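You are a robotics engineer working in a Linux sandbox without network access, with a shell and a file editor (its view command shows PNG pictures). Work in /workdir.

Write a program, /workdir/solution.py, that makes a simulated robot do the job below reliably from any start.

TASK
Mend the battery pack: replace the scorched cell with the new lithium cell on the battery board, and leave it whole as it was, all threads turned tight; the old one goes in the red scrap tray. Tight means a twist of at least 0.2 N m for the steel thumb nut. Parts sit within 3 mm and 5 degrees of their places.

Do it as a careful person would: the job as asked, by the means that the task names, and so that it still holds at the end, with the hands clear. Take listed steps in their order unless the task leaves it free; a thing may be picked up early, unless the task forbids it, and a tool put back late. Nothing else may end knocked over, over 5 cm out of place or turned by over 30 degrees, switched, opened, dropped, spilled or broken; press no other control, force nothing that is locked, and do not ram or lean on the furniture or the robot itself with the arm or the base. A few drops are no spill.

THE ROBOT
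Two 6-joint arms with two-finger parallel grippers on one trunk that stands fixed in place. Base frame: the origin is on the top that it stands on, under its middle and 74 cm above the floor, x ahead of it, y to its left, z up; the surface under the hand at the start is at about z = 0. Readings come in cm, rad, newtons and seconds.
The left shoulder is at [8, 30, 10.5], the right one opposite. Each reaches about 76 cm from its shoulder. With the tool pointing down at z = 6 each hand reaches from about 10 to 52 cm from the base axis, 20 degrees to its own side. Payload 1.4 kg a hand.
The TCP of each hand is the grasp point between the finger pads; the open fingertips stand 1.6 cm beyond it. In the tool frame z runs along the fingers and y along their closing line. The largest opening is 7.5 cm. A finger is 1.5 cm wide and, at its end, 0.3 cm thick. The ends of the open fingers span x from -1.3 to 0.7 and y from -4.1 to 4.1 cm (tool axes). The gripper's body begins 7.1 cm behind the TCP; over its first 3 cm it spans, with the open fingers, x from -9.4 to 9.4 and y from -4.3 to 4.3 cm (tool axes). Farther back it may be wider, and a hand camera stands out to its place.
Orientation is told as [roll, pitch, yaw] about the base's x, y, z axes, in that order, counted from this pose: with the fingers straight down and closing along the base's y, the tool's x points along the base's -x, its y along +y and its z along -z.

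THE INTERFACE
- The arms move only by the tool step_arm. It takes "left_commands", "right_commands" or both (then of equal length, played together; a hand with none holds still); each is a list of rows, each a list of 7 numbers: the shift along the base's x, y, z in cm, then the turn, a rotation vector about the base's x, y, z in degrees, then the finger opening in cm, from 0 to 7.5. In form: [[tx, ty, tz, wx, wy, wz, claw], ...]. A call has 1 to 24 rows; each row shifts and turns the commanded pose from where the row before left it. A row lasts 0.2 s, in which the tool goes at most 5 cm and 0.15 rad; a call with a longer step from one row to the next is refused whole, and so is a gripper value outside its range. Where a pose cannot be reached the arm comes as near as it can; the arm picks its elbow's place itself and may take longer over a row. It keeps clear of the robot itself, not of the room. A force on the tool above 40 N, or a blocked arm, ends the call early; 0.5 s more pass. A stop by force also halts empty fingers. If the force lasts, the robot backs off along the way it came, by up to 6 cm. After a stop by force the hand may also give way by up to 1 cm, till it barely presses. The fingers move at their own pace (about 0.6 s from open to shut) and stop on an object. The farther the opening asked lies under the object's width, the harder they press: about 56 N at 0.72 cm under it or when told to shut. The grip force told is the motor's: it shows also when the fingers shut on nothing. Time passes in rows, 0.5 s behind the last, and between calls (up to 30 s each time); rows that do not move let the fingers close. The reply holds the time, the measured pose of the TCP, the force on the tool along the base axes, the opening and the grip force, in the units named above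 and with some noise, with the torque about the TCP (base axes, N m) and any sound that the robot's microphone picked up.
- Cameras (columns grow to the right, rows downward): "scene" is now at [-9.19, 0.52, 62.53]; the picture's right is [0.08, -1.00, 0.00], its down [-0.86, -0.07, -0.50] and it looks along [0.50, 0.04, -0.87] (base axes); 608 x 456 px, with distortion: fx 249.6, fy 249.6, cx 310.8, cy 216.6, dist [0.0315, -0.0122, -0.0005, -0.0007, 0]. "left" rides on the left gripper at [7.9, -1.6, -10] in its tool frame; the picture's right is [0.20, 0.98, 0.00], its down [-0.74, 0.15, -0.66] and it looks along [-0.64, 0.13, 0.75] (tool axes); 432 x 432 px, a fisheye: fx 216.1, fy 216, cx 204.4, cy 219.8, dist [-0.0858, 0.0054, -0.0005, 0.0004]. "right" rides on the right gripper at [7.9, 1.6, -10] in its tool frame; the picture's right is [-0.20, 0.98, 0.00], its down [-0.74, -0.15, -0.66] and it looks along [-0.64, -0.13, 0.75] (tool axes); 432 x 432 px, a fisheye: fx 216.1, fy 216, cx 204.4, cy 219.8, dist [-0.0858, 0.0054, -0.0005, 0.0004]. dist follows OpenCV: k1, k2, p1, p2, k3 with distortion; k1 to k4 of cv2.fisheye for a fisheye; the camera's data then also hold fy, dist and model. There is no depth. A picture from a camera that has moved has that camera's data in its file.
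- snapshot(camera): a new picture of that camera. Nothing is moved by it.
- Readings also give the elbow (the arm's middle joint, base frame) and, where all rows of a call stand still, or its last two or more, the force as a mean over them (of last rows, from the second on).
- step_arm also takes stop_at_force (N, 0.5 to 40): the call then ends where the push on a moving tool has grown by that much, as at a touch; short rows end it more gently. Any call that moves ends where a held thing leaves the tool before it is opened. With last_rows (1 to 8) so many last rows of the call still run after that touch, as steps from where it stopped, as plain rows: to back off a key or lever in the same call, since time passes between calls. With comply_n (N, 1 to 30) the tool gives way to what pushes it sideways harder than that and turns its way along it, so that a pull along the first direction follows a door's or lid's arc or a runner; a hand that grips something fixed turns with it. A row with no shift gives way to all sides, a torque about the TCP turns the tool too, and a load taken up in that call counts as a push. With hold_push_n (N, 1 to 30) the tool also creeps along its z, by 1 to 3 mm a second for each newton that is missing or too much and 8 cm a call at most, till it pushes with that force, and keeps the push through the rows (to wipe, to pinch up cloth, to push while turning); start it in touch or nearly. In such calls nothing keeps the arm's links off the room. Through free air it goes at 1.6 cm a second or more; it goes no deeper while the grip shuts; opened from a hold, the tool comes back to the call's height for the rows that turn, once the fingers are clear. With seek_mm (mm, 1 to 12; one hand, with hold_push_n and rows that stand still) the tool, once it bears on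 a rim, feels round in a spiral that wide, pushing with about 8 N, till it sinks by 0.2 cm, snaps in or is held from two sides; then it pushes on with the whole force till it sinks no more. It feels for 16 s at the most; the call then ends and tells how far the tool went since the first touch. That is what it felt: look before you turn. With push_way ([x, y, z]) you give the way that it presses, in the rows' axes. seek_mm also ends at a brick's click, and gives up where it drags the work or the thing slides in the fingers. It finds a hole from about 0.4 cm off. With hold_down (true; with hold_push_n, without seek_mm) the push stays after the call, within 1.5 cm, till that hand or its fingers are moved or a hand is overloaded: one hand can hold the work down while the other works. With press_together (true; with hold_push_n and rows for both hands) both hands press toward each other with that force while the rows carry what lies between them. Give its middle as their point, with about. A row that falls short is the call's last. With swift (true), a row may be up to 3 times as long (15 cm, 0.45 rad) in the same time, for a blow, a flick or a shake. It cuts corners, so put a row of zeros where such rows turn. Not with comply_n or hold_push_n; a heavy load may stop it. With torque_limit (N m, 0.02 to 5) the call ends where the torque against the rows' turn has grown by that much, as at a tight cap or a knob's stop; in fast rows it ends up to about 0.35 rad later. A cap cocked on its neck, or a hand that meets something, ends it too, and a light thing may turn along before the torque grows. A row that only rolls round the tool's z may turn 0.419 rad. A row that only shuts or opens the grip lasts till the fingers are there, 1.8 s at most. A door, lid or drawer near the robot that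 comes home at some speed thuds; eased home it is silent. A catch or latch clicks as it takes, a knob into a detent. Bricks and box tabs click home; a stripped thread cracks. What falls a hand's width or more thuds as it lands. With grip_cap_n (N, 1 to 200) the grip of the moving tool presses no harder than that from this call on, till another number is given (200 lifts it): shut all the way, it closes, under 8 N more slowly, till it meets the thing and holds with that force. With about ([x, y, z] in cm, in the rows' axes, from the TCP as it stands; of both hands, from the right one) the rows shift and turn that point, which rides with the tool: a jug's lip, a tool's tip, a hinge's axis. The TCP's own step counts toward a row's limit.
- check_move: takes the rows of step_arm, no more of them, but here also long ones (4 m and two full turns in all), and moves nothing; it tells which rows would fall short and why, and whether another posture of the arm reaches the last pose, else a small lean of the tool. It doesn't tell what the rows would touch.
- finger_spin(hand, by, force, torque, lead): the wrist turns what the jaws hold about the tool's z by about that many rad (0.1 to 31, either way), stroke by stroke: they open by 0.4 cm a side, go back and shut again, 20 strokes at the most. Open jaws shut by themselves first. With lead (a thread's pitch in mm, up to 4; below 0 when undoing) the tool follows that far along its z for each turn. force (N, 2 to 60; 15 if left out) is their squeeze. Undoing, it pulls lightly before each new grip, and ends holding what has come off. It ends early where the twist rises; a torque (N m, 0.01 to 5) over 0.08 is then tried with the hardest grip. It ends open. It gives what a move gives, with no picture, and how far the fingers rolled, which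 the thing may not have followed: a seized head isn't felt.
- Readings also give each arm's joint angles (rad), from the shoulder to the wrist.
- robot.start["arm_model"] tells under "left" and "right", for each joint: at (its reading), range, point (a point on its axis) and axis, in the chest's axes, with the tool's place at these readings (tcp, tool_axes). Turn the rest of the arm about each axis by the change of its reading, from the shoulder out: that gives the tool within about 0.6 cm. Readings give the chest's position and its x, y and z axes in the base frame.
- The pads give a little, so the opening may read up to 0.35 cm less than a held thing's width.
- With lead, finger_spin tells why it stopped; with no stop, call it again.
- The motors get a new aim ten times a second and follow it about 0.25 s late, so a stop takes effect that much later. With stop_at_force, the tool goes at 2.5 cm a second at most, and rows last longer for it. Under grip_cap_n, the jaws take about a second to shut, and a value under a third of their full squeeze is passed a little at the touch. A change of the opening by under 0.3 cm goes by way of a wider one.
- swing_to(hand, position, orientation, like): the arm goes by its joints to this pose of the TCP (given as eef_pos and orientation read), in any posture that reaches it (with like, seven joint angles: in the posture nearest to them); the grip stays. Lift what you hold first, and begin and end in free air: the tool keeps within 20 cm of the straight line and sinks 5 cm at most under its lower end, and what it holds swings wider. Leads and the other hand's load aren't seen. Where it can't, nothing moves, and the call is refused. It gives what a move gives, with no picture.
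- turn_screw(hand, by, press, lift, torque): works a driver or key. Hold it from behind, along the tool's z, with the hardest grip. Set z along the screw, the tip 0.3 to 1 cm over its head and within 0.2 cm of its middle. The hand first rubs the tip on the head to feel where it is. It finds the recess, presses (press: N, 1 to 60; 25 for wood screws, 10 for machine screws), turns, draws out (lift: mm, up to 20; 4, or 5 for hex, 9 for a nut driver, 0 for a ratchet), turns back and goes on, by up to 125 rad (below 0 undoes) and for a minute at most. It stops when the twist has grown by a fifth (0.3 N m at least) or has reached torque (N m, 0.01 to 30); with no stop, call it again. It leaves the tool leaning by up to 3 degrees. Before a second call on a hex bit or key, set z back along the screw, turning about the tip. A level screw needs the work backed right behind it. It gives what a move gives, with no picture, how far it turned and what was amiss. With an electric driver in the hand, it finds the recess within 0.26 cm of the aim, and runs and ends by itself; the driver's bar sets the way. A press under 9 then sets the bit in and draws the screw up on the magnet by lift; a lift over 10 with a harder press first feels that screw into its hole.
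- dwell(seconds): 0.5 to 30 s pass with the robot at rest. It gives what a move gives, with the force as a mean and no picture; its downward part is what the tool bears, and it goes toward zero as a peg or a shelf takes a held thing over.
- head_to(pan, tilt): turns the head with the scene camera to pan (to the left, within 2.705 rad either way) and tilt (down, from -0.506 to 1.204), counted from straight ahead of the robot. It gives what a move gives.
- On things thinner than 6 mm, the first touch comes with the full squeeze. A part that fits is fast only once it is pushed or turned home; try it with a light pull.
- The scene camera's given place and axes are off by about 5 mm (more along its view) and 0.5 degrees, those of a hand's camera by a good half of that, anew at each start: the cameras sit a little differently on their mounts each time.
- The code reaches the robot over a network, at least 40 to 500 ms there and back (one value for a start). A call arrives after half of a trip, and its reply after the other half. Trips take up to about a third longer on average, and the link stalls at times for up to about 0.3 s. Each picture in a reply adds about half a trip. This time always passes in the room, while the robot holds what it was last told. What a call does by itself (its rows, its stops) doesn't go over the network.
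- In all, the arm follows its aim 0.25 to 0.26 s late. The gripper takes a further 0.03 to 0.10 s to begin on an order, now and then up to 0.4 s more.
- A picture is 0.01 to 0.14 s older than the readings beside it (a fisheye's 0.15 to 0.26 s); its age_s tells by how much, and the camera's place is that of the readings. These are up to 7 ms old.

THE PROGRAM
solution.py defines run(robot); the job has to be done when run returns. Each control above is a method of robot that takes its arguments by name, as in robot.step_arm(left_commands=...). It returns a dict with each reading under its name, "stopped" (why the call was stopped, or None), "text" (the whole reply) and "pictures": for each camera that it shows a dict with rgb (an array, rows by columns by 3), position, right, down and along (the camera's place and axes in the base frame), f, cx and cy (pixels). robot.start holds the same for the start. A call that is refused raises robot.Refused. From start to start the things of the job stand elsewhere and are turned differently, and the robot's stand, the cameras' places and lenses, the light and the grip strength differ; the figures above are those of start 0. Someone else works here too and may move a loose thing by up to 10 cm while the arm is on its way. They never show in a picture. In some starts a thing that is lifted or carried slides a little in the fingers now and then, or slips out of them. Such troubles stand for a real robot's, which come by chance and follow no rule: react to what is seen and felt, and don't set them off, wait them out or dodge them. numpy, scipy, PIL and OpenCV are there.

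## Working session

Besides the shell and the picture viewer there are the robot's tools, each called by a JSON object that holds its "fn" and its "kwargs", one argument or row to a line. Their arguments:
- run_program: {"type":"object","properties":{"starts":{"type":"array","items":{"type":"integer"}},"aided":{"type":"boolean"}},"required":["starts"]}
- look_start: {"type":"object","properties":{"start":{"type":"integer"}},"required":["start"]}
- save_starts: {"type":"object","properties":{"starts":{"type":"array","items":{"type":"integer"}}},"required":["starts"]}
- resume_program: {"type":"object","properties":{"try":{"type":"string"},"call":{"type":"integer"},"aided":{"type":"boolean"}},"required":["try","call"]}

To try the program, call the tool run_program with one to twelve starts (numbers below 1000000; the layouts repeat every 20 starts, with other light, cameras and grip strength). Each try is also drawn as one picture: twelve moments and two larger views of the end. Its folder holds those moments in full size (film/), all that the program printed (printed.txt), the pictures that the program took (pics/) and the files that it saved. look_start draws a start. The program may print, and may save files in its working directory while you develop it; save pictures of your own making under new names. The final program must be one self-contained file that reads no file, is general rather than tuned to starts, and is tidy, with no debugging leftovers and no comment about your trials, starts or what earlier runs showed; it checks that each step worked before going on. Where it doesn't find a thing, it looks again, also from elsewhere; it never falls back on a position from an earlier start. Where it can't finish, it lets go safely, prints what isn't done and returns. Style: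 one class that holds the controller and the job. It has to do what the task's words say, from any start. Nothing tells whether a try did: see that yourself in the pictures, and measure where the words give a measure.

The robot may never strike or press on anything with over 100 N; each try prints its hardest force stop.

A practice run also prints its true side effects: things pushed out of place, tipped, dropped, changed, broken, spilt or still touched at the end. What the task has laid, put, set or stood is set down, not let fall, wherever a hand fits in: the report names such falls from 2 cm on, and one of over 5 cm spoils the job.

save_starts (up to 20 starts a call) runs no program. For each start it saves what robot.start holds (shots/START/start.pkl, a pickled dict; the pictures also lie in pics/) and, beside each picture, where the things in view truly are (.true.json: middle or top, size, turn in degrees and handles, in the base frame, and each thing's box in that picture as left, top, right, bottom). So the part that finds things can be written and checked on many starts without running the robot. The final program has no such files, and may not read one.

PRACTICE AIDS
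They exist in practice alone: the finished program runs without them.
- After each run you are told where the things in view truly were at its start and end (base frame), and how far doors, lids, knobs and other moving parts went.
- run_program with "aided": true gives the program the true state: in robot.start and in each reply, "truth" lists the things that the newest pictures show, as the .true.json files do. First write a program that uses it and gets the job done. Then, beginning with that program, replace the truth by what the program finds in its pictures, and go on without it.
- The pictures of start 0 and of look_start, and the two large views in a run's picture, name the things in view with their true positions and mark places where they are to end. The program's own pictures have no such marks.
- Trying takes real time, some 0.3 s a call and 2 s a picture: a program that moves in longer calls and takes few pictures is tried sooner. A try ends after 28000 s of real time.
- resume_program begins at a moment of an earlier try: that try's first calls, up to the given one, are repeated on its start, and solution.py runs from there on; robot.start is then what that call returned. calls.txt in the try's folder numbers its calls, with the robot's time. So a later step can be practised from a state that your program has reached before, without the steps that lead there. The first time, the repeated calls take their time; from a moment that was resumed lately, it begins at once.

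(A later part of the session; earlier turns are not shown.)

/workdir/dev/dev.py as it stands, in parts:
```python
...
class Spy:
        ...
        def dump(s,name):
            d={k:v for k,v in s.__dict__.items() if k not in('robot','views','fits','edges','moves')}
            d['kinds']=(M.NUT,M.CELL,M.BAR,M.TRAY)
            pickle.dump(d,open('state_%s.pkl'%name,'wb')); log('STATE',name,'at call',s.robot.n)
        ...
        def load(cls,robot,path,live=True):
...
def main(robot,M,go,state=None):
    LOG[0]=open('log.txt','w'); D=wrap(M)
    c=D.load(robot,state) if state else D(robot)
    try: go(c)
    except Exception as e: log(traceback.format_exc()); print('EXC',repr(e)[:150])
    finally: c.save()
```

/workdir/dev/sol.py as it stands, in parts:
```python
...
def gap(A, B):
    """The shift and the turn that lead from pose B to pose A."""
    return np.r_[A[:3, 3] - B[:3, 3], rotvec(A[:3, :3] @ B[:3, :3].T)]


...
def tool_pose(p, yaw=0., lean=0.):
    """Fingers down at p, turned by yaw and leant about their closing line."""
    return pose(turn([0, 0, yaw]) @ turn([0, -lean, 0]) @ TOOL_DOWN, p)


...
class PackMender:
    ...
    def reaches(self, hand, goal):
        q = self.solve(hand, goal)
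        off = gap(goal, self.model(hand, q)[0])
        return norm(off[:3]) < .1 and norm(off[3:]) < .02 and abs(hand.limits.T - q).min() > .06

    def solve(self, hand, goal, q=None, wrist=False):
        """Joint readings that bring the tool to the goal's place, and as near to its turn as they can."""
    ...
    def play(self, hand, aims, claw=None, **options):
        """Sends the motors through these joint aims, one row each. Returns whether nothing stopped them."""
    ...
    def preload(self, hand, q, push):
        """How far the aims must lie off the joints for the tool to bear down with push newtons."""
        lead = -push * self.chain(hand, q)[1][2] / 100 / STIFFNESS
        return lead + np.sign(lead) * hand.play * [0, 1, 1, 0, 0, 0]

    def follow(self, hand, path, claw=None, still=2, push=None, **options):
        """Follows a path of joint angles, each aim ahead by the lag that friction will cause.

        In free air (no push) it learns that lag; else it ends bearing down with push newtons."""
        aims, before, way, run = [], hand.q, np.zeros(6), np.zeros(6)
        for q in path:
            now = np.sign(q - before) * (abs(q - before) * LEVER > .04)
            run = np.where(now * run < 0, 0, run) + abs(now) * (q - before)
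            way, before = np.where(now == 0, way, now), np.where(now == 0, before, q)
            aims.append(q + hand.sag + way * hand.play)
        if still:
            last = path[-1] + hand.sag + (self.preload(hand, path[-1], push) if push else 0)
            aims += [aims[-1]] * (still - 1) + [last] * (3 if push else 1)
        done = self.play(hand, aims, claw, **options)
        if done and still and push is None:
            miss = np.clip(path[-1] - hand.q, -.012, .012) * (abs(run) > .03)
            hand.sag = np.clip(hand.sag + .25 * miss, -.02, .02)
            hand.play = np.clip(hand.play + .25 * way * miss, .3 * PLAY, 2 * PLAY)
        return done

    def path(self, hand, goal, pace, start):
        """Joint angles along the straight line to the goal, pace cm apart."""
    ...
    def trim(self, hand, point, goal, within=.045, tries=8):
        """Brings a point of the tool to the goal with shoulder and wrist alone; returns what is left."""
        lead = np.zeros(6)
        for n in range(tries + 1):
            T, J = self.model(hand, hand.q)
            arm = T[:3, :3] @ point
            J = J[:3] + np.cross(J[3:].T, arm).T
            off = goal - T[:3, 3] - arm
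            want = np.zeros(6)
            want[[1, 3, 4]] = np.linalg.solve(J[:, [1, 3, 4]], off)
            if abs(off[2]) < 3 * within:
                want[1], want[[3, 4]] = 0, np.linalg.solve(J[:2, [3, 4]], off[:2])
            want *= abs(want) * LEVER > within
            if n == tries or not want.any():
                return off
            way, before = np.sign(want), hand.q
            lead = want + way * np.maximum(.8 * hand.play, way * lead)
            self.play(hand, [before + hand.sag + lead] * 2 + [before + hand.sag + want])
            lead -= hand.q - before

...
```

View /workdir/runs/017_start21/film.png

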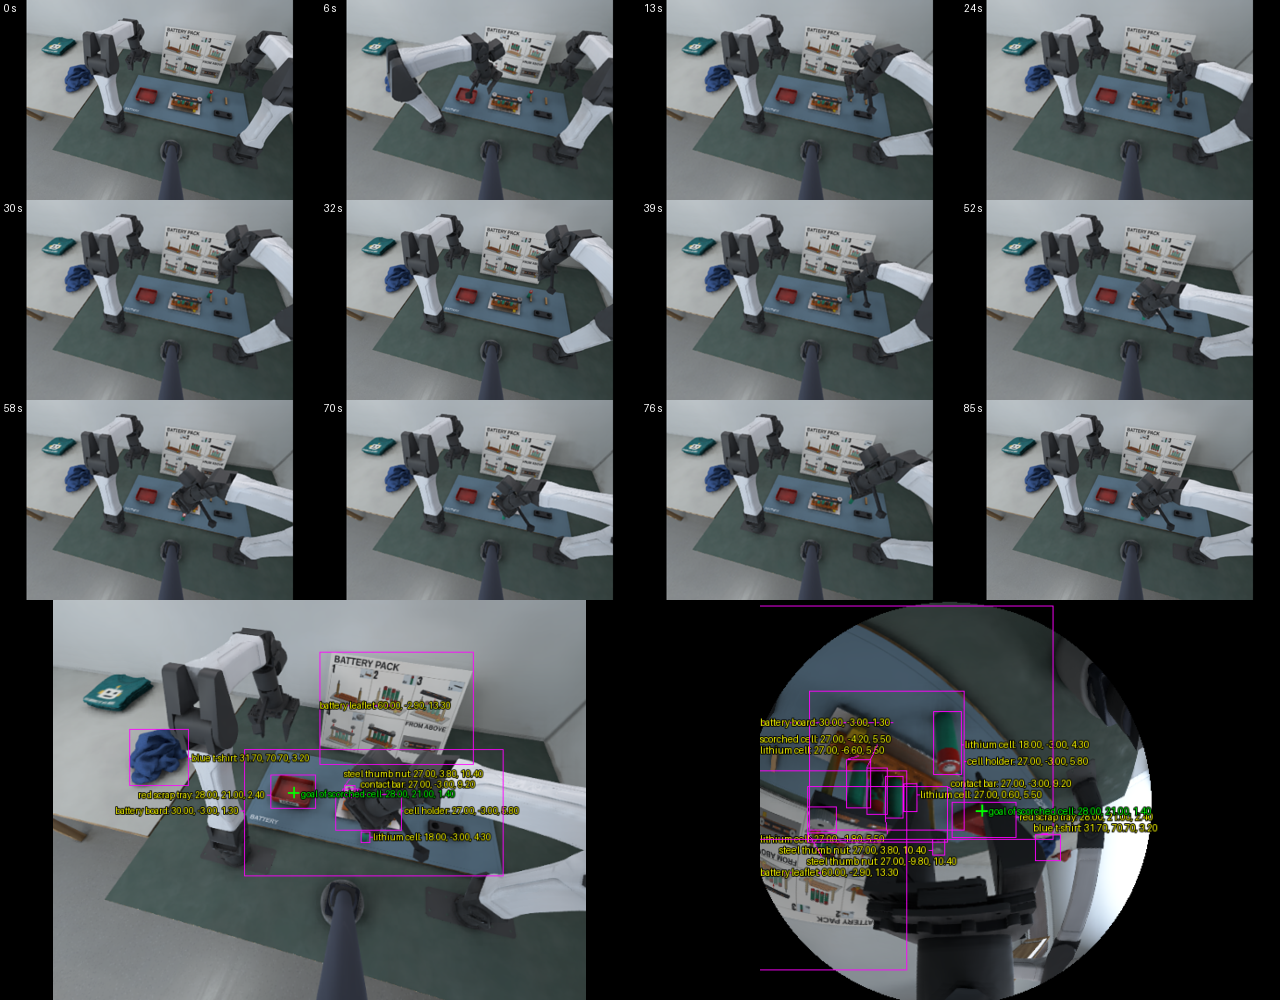

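```bash
cd /workdir; python - <<'E'
import pickle,numpy as np
np.set_printoptions(suppress=True,precision=0,linewidth=200)
for r in ('017_start22','017_start26'):
    ms=pickle.load(open('runs/'+r+'/moves.pkl','rb'))
    for m in ms:
        if m['hand']!='right': continue
        a=m['aims']; k=-2 if len(a)>2 else -1
        d=a[k]-a[max(-len(a),k-3)] if len(a)>3 else a[k]-m['q0']
        print(m['n'],m['caller'][:4],len(a),'q',np.round(m['q']*100),'moved',(m['q']-m['q0'])*1000,'last',d*1000,'aim-q',(a[k]-m['q'])*1000,'rel',(a[-1]-m['q'])*1000)
    print()
E
```

```text
6 foll 1 q [  1.  44. 122. 148. 156.   1.] moved [  1.   3. -69.  52.   0.  -0.] last [ -0.  23. -92.  79.  -0.   0.] aim-q [ -1.  20. -24.  28.  -0.   0.] rel [ -1.  20. -24.  28.  -0.   0.]
7 foll 10 q [ 64.   9. 158. 129. 163.  31.] moved [ 632. -351.  360. -185.   66.  296.] last [ 98. -18.   9. -17.  12.  50.] aim-q [  8. -21.  18. -16.  18.  13.] rel [ 1. -7.  5. -7.  8.  2.]
9 foll 1 q [ 64.   9. 158. 129. 163.  31.] moved [ 0. -0.  0. -0.  0.  0.] last [ 0. -2.  1. -2.  2.  0.] aim-q [-0. -1.  1. -2.  2.  0.] rel [-0. -1.  1. -2.  2.  0.]
10 foll 8 q [ 24.  -9. 186. 102. 156.   2.] moved [-402. -181.  282. -273.  -63. -290.] last [-81. -22.  41. -55. -14. -59.] aim-q [-10. -19.  11. -11. -18. -15.] rel [-3. -3. -3. -1. -6. -3.]
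12 foll 4 q [ 25.  -7. 200.  87. 156.   3.] moved [   6.   20.  144. -146.   -5.    8.] last [  2.  14.  69. -80.  -3.  16.] aim-q [  5.  15.  14. -26. -16.  11.] rel [ -3.  -1.   1. -15.  -2.  -1.]
14 foll 8 q [ 25.  -4. 210.  74. 155.   3.] moved [   0.   24.   94. -131.   -4.    2.] last [  0.   6.  18. -27.  -1.  -0.] aim-q [  0.  14.  15. -20. -14.  -3.] rel [ 0. -2.  2. -6.  0. -3.]
15 rest 2 q [ 25.  -4. 210.  74. 155.   3.] moved [-2. -0.  0.  0. -0. -1.] last [-1. -2.  1. -5. -0. -0.] aim-q [ 1. -2.  1. -5.  0.  0.] rel [ 1. -2.  1. -5.  0.  0.]
17 foll 5 q [ 25.  -6. 202.  84. 155.   3.] moved [  1. -11. -78.  97.  -0.   0.] last [  0. -10. -51.  61.  -0.   0.] aim-q [ -1. -22.  -2.  -7.   0.  -0.] rel [ -1. -24. -19.  14.   0.  -0.]
18 foll 9 q [ 24.  -4. 164. 120. 155.   3.] moved [  -6.   12. -378.  365.   -1.   -3.] last [   0.   18. -125.  107.    1.    1.] aim-q [ -6.  16. -23.  16.   1.   1.] rel [ 2. -0. -9.  2.  1.  1.]
20 foll 1 q [ 24.  -4. 164. 121. 155.   3.] moved [-1.  1. -2.  6.  0.  1.] last [ -1.  15. -26.  19.  -0.  -0.] aim-q [  0.  14. -24.  13.  -0.  -2.] rel [  0.  14. -24.  13.  -0.  -2.]
21 foll 8 q [ 66.  -0. 162. 117. 154.  -1.] moved [417.  38. -16. -45. -16. -32.] last [ 79. -12.  43. -34.  -4. -11.] aim-q [  7. -13.  14. -17. -10. -13.] rel [-0.  3. -2. -2.  4. -1.]
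23 foll 1 q [ 66.   1. 159. 119. 154.  -1.] moved [  2.  11. -30.  22.   1.  -1.] last [ -1.  20. -50.  40.  -0.  -1.] aim-q [ -2.   9. -21.  18.  -1.   0.] rel [ -2.   9. -21.  18.  -1.   0.]
24 foll 10 q [ 97.  -0. 197.  84. 152.  -3.] moved [ 311.   -6.  376. -350.  -14.  -22.] last [   0.   43.  179. -189.    0.   -0.] aim-q [  5.   9.  20. -30. -11. -15.] rel [ -3.  -7.   4. -14.   3.  -3.]
26 foll 8 q [ 97.   1. 203.  76. 152.  -3.] moved [  0.  12.  62. -82.  -1.   2.] last [ -0.   2.  15. -21.  -0.   0.] aim-q [ -1.  11.  33. -45.  -0.  -1.] rel [ -1.  -5.  16. -27.  -0.  -1.]
27 rest 1 q [ 97.   1. 203.  75. 152.  -3.] moved [-1.  0. -1. -1. -0. -1.] last [-1. -2. -0. -6. -0. -1.] aim-q [-0. -2.  0. -4.  0.  0.] rel [-0. -2.  0. -4.  0.  0.]
28 foll 6 q [ 97.  -0. 191.  89. 152.  -3.] moved [   0.  -15. -124.  132.    1.    0.] last [ -0.  -8. -62.  70.  -0.  -0.] aim-q [ -1. -23. -14.  20.  -1.  -1.] rel [-1. -7.  3.  2. -1. -1.]
30 foll 2 q [ 97.  -0. 178. 100. 152.  -3.] moved [  -2.    0. -130.  117.    0.   -1.] last [  -1.   12. -155.  155.    0.   -1.] aim-q [  1.  12. -25.  38.   0.   1.] rel [  1.  12. -25.  38.   0.   1.]
31 foll 4 q [ 97.  -2. 178. 102. 152.  -3.] moved [  0. -14.   2.  21.   2.  -2.] last [0. 0. 0. 0. 0. 0.] aim-q [  8. -17.  -1.  16.  15.   2.] rel [ 1. -1. -1. -2.  1.  2.]
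33 foll 4 q [ 97.  -2. 195.  87. 152.  -3.] moved [  -0.   -6.  171. -158.   -1.    2.] last [  9.   1.  82. -82.   0.   1.] aim-q [  9. -17.  15. -27.   2.   0.] rel [ 1. -1. -1. -9.  2.  0.]
35 foll 8 q [ 97.  -0. 205.  75. 152.  -3.] moved [   2.   20.   96. -121.    0.    1.] last [  1.   4.  19. -25.   0.   0.] aim-q [  8.  10.  21. -25.   2.  -0.] rel [ 1. -6.  5. -7.  2. -0.]
36 rest 2 q [ 97.  -0. 205.  75. 152.  -3.] moved [-2. -0.  0. -0.  0.  0.] last [-1. -2.  2. -5. -0. -1.] aim-q [ 1. -2.  1. -5. -0. -1.] rel [ 1. -2.  1. -5. -0. -1.]
38 foll 6 q [ 97.  -2. 197.  84. 152.  -3.] moved [ -2. -14. -75.  98.  -2.  -3.] last [ -0.  -8. -42.  51.  -0.  -0.] aim-q [  0. -19. -10.  -1.   1.   2.] rel [  0. -21. -25.  16.   1.   2.]
39 foll 9 q [ 96.  -0. 159. 121. 152.  -3.] moved [  -1.   15. -379.  365.    2.   -4.] last [  -0.   19. -124.  106.   14.   -1.] aim-q [  1.  16. -25.  20.  15.   3.] rel [ 1.  0. -8.  2.  1.  3.]
41 foll 1 q [ 96.  -0. 158. 122. 152.  -3.] moved [ -1.   2. -15.  16.   0.   1.] last [ -1.  18. -45.  34.  -0.  -1.] aim-q [ -0.  17. -30.  19.  -0.  -1.] rel [ -0.  17. -30.  19.  -0.  -1.]
42 foll 7 q [ 65.   0. 161. 118. 154.  -0.] moved [-309.    5.   38.  -44.   18.   31.] last [-75. -27.  79. -47.   4.   9.] aim-q [ -7. -19.  20. -31.  10.  11.] rel [  0.  -3.   1. -13.  -4.  -2.]
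44 foll 1 q [ 65.   1. 157. 121. 154.  -0.] moved [ -1.   1. -48.  31.  -0.  -1.] last [ -1.  24. -77.  59.  -0.  -1.] aim-q [ -0.  23. -29.  28.   0.   0.] rel [ -0.  23. -29.  28.   0.   0.]
45 foll 10 q [ 97.   5. 189.  93. 153.  -3.] moved [ 318.   48.  324. -283.  -16.  -32.] last [   0.   39.  180. -186.   -1.    1.] aim-q [  6.  13.  13. -32. -12.  -6.] rel [ -1.  -3.  -7. -14.   1.   6.]
47 foll 8 q [ 97.   7. 196.  83. 153.  -3.] moved [  0.  12.  69. -98.   0.   4.] last [ -0.   3.  14. -21.   0.   1.] aim-q [ -2.  15.  20. -30.   1.  15.] rel [ -2.  -1.   1. -12.   1.   3.]
48 rest 1 q [ 97.   6. 196.  83. 153.  -3.] moved [ 1. -0. -0.  0. -0. -1.] last [-1. -2. -2. -8. -0. -1.] aim-q [-2. -2. -2. -8.  0.  0.] rel [-2. -2. -2. -8.  0.  0.]
49 foll 6 q [ 97.   4. 184.  96. 153.  -3.] moved [  -1.  -20. -118.  127.   -0.   -0.] last [  0.  -7. -62.  69.   0.   0.] aim-q [  0. -16. -23.  22.   0.  -0.] rel [ 0. -0. -5.  4.  0. -0.]

6 foll 1 q [  1.  44. 121. 147. 156.   2.] moved [  2.  -1. -69.  49.   0.   1.] last [ -0.  23. -94.  81.  -0.   0.] aim-q [ -2.  24. -25.  32.  -0.  -1.] rel [ -2.  24. -25.  32.  -0.  -1.]
7 foll 10 q [ 65.  10. 158. 128. 163.  31.] moved [ 642. -337.  362. -189.   70.  297.] last [ 98. -16.   7. -16.  12.  49.] aim-q [  5. -24.   7.  -6.  14.  13.] rel [ -2. -10.  -6.   3.   4.   2.]
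9 foll 1 q [ 65.  10. 158. 128. 163.  31.] moved [ 0. -1.  1. -1. -1. -1.] last [-0. -3. -1.  1.  1.  0.] aim-q [-1. -2. -3.  2.  2.  1.] rel [-1. -2. -3.  2.  2.  1.]
10 foll 6 q [ 60. -31. 201. 101. 158.  12.] moved [ -56. -417.  431. -272.  -52. -192.] last [ -21. -135.  132.  -82.  -19.  -67.] aim-q [ -7.  -4.  11. -19. -12. -15.] rel [ -0.  12.  -1. -11.  -2.  -3.]
12 foll 4 q [ 59. -30. 216.  86. 157.  12.] moved [  -6.   16.  152. -153.   -6.   -2.] last [ -4.  10.  79. -87.  -4.  -2.] aim-q [ -8.  11.  22. -32. -14.  -3.] rel [ -1.  -2.  10. -21.  -2.  -3.]
14 foll 8 q [ 58. -29. 228.  72. 156.  10.] moved [  -6.   11.  119. -138.  -10.  -13.] last [ -1.   3.  23. -28.  -2.  -1.] aim-q [ -5.  10.  17. -21. -10.  -6.] rel [ 1. -4.  2. -7.  2.  6.]
15 rest 2 q [ 58. -29. 228.  72. 156.  10.] moved [-2.  0.  0. -0. -0. -1.] last [-0.  0.  2. -5.  0. -1.] aim-q [ 2.  0.  1. -5.  1.  0.] rel [ 2.  0.  1. -5.  1.  0.]
17 foll 5 q [ 58. -31. 221.  81. 156.  10.] moved [ -4. -21. -73.  91.  -1.   0.] last [ -0.  -9. -54.  63.  -0.  -0.] aim-q [  3.  -5. -11.   2.   0.  -1.] rel [  3.  -7. -30.  22.   0.  -1.]
18 foll 9 q [ 59. -28. 182. 116. 157.  11.] moved [   8.   30. -383.  353.    8.   10.] last [   0.   21. -123.  102.    1.    0.] aim-q [  5.  16. -25.  20.  11.   9.] rel [ -1.   2. -10.   6.  -0.  -3.]
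20 foll 1 q [ 59. -27. 182. 117. 157.  11.] moved [ 0.  7. -4.  9.  1.  1.] last [ -0.  17. -29.  22.   0.  -1.] aim-q [ -0.  10. -25.  14.  -0.  -1.] rel [ -0.  10. -25.  14.  -0.  -1.]
21 foll 6 q [ 68.  -6. 166. 110. 153.   2.] moved [  95.  209. -158.  -69.  -37.  -91.] last [ 27.  42.  -5. -34. -15. -35.] aim-q [  6.  -7.  12. -18. -13. -14.] rel [-1.  7. -5. -1. -2. -1.]
23 foll 1 q [ 68.  -5. 164. 112. 153.   2.] moved [ -0.   8. -26.  20.   2.  -0.] last [ -1.  20. -46.  37.  -0.  -1.] aim-q [ -0.  12. -20.  17.  -2.  -0.] rel [ -0.  12. -20.  17.  -2.  -0.]
24 foll 10 q [102.  -4. 201.  77. 153.   2.] moved [ 338.    8.  369. -353.   -6.   -6.] last [  -0.   37.  180. -189.    0.   -0.] aim-q [ -6.  13.  11. -28. -15. -14.] rel [-12.  -1.  -5. -11.  -3.  -1.]
26 foll 7 q [101.  -3. 206.  70. 152.   3.] moved [ -8.  14.  52. -70.  -6.  12.] last [ -2.   3.  17. -25. -13.   2.] aim-q [ -7.  12.  31. -53.  -9.   9.] rel [ -4.  -2.  16. -35.   3.  -3.]
27 rest 1 q [101.  -3. 206.  69. 152.   3.] moved [  1.   1.  -1. -12.   1.   1.] last [-3.  1. -3. -4. -0. -1.] aim-q [-4.  0. -2.  7. -1. -1.] rel [-4.  0. -2.  7. -1. -1.]
28 foll 6 q [101.  -5. 194.  82. 152.   3.] moved [  -3.  -16. -118.  131.   -1.   -3.] last [ -0.  -8. -62.  70.  -0.  -0.] aim-q [ -0. -17. -22.  24.   1.   2.] rel [-0. -3. -6.  6.  1.  2.]
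30 foll 2 q [101.  -4. 179.  94. 152.   3.] moved [  -0.    3. -150.  121.   -0.   -2.] last [  -3.   13. -167.  166.    0.   -1.] aim-q [ -3.  10. -17.  44.   1.   1.] rel [ -3.  10. -17.  44.   1.   1.]
31 foll 4 q [101.  -7. 182.  97. 152.   2.] moved [  1. -30.  27.  27.   1.  -1.] last [0. 0. 0. 0. 0. 0.] aim-q [  3. -20.  21.  10.  13.   2.] rel [-0. -6.  5. -8.  1.  2.]
33 foll 4 q [101.  -7. 199.  80. 152.   3.] moved [   3.    4.  172. -169.    2.    5.] last [  5.  36.  79. -86.   1.   2.] aim-q [ -0.  14.   9. -22.  -0.  -3.] rel [ -4.  -2. -10.  -4.  -0.  -3.]
35 foll 7 q [101.  -5. 209.  67. 152.   3.] moved [   1.   16.   97. -124.    1.    1.] last [  4.   4.  23. -31.   0.  -0.] aim-q [  1.  12.  11. -17.  -1.  -2.] rel [-3. -4. -6.  1. -1. -2.]
36 rest 2 q [101.  -5. 209.  67. 152.   3.] moved [-1. -0.  0. -0.  0.  1.] last [-3. -1. -4. -1. -0. -1.] aim-q [-2. -1. -4. -1. -1. -2.] rel [-2. -1. -4. -1. -1. -2.]
38 foll 6 q [101.  -7. 200.  77. 152.   3.] moved [  1. -17. -80.  96.  -1.  -2.] last [  1.  -8. -43.  51.  -0.   0.] aim-q [ -3. -14. -10.   4.   0.   2.] rel [  1. -17. -25.  21.   0.   2.]
39 foll 9 q [101.  -5. 163. 113. 152.   2.] moved [  -6.   19. -373.  354.   -1.   -7.] last [  -1.   17. -119.  102.   -0.  -14.] aim-q [ -3.  14. -25.  22.   0. -12.] rel [ 1. -2. -9.  5.  0.  1.]
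41 foll 1 q [101.  -5. 163. 113. 152.   2.] moved [-2.  1. -5.  7. -0. -0.] last [ -3.  17. -32.  26.  -0.  -1.] aim-q [ -1.  16. -26.  18.  -0.  -1.] rel [ -1.  16. -26.  18.  -0.  -1.]
42 foll 7 q [ 68.  -5. 165. 112. 153.   3.] moved [-325.   -2.   20.  -16.    8.    4.] last [-80. -24.  19. -26.   1.  15.] aim-q [ -4. -14.  22. -31.   8.  13.] rel [ -1.   1.   5. -13.  -4.   0.]
44 foll 1 q [ 68.  -4. 163. 113. 153.   3.] moved [ -0.   9. -20.  14.  -0.  -0.] last [ -3.  18. -38.  31.  -0.  -1.] aim-q [ -3.   9. -18.  17.  -0.  -1.] rel [ -3.   9. -18.  17.  -0.  -1.]
45 foll 10 q [100.  -5. 201.  77. 151.   3.] moved [ 325.   -8.  380. -356.  -18.   -1.] last [   1.   40.  180. -188.   -0.   27.] aim-q [  3.  15.  13. -32. -10.  11.] rel [  0.  -1.  -7. -14.   2.  -1.]
47 foll 8 q [101.  -4. 207.  69. 152.   3.] moved [  4.  16.  61. -82.   3.   2.] last [  1.   4.  14. -22.   1.  -0.] aim-q [  1.  18.  27. -48.  12.  -3.] rel [ -2.   2.   8. -30.  -0.  -3.]
48 rest 1 q [101.  -4. 207.  69. 152.   3.] moved [ 1. -2.  1. -5.  0.  1.] last [-2. -1. -4. -3. -0. -1.] aim-q [-3.  1. -5.  3. -1. -1.] rel [-3.  1. -5.  3. -1. -1.]
49 foll 6 q [101.  -5. 194.  82. 151.   3.] moved [  -3.  -14. -130.  136.   -1.   -3.] last [ -1.  -8. -62.  70.  -0.  -1.] aim-q [  1. -23. -14.  21.   1.   2.] rel [ 1. -8.  5.  3.  1.  2.]
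```

```bash
cd /workdir; python - <<'E'
s=open('dev/sol.py').read()
s=s.replace('''        if still:
            last = path[-1] + hand.sag + (self.preload(hand, path[-1], push) if push else 0)
            aims += [aims[-1]] * (still - 1) + [last] * (3 if push else 1)
''','''        aims += [aims[-1]] * still
        if push:
            aims += [path[-1] + hand.sag + self.preload(hand, path[-1], push)] * 3
''')
s=s.replace('''            self.play(hand, [before + hand.sag + lead] * 2 + [before + hand.sag + want])
''','''            self.play(hand, [before + hand.sag + lead] * 2)
''')
s=s.replace("hand.sag = np.clip(hand.sag + .25 * miss, -.02, .02)","hand.sag = np.clip(hand.sag + .25 * miss, -.05, .05)")
open('dev/sol.py','w').write(s)
E
cat > solution.py <<'E'
import sys; sys.path.insert(0,'/workdir/dev')
import sol as M
from sol import *
from dev import *
def run(robot): main(robot,M,go)
def go(c):
    c.board=np.eye(4); rng=np.random.default_rng(int(1000*c.hands[0].zero[0]*1000)%1000); out=[]
    while len(out)<450:
        h=c.hands[rng.integers(2)]
        r=rng.uniform(8,27) if rng.random()<.7 else rng.uniform(25,50); b=-h.side*rng.uniform(-.9,1.7)
        p=np.r_[h.points[0][:2]+r*np.array([np.cos(b),np.sin(b)]),rng.uniform(2.5,16)]
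        if p[0]<9: continue
        T=tool_pose(p,b+rng.uniform(-2,2),rng.choice([.16,.25,.4,.4,0,-.3,.8,1.1]))
        if not c.reaches(h,T): continue
        st=gap(T,h.command)
        t=c.robot.r.check_move(**{h.name+'_commands':[[*st[:3].tolist(),*np.degrees(st[3:]).tolist(),4.2]]})['text']
        out.append((h.name,T,c.solve(h,T),t))
    pickle.dump(out,open('checks.pkl','wb'))
E
```

```text
(no output)
```

{"fn": "run_program", "kwargs": {
  "starts": [0]
}}

```text
start 0: the program ran to its end; ended at 51 s after 450 calls; force stops 0; side effects: none; picture: runs/018_start0/film.png
truly, at the start (base frame, cm): lithium cell middle [32.0, 5.6, 5.5], turned -90.0 degrees; lithium cell middle [32.0, 3.2, 5.5], turned -90.0 degrees; lithium cell middle [36.6, -10.3, 4.3], turned -96.0 degrees; lithium cell middle [32.0, -1.6, 5.5], turned -90.0 degrees; contact bar middle [32.0, 2.0, 9.2], turned -90.0 degrees; steel thumb nut middle [32.0, 8.8, 10.4], turned -90.0 degrees; steel thumb nut middle [32.0, -4.8, 10.4], turned -90.0 degrees; scorched cell middle [32.0, 0.8, 5.5], turned -90.0 degrees; scrap top [33.0, 26.0, 1.4], turned -90.0 degrees; red scrap tray middle [33.0, 26.0, 2.4], turned -90.0 degrees; cell holder middle [32.0, 2.0, 5.8], turned -90.0 degrees; battery board middle [35.0, 2.0, 1.3], turned -90.0 degrees; battery leaflet middle [65.9, -2.0, 13.3], turned -92.0 degrees
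truly, at the end (base frame, cm): lithium cell middle [32.0, 5.6, 5.5], turned -90.0 degrees; lithium cell middle [32.0, 3.2, 5.5], turned -90.0 degrees; lithium cell middle [36.6, -10.3, 4.3], turned -96.0 degrees; lithium cell middle [32.0, -1.6, 5.5], turned -90.0 degrees; contact bar middle [32.0, 2.0, 9.2], turned -90.0 degrees; steel thumb nut middle [32.0, 8.8, 10.4], turned -90.0 degrees; steel thumb nut middle [32.0, -4.8, 10.4], turned -90.0 degrees; scorched cell middle [32.0, 0.8, 5.5], turned -90.0 degrees; scrap top [33.0, 26.0, 1.4], turned -90.0 degrees; red scrap tray middle [33.0, 26.0, 2.4], turned -90.0 degrees; cell holder middle [32.0, 2.0, 5.8], turned -90.0 degrees; battery board middle [35.0, 2.0, 1.3], turned -90.0 degrees; battery leaflet middle [65.9, -2.0, 13.3], turned -92.0 degrees
```

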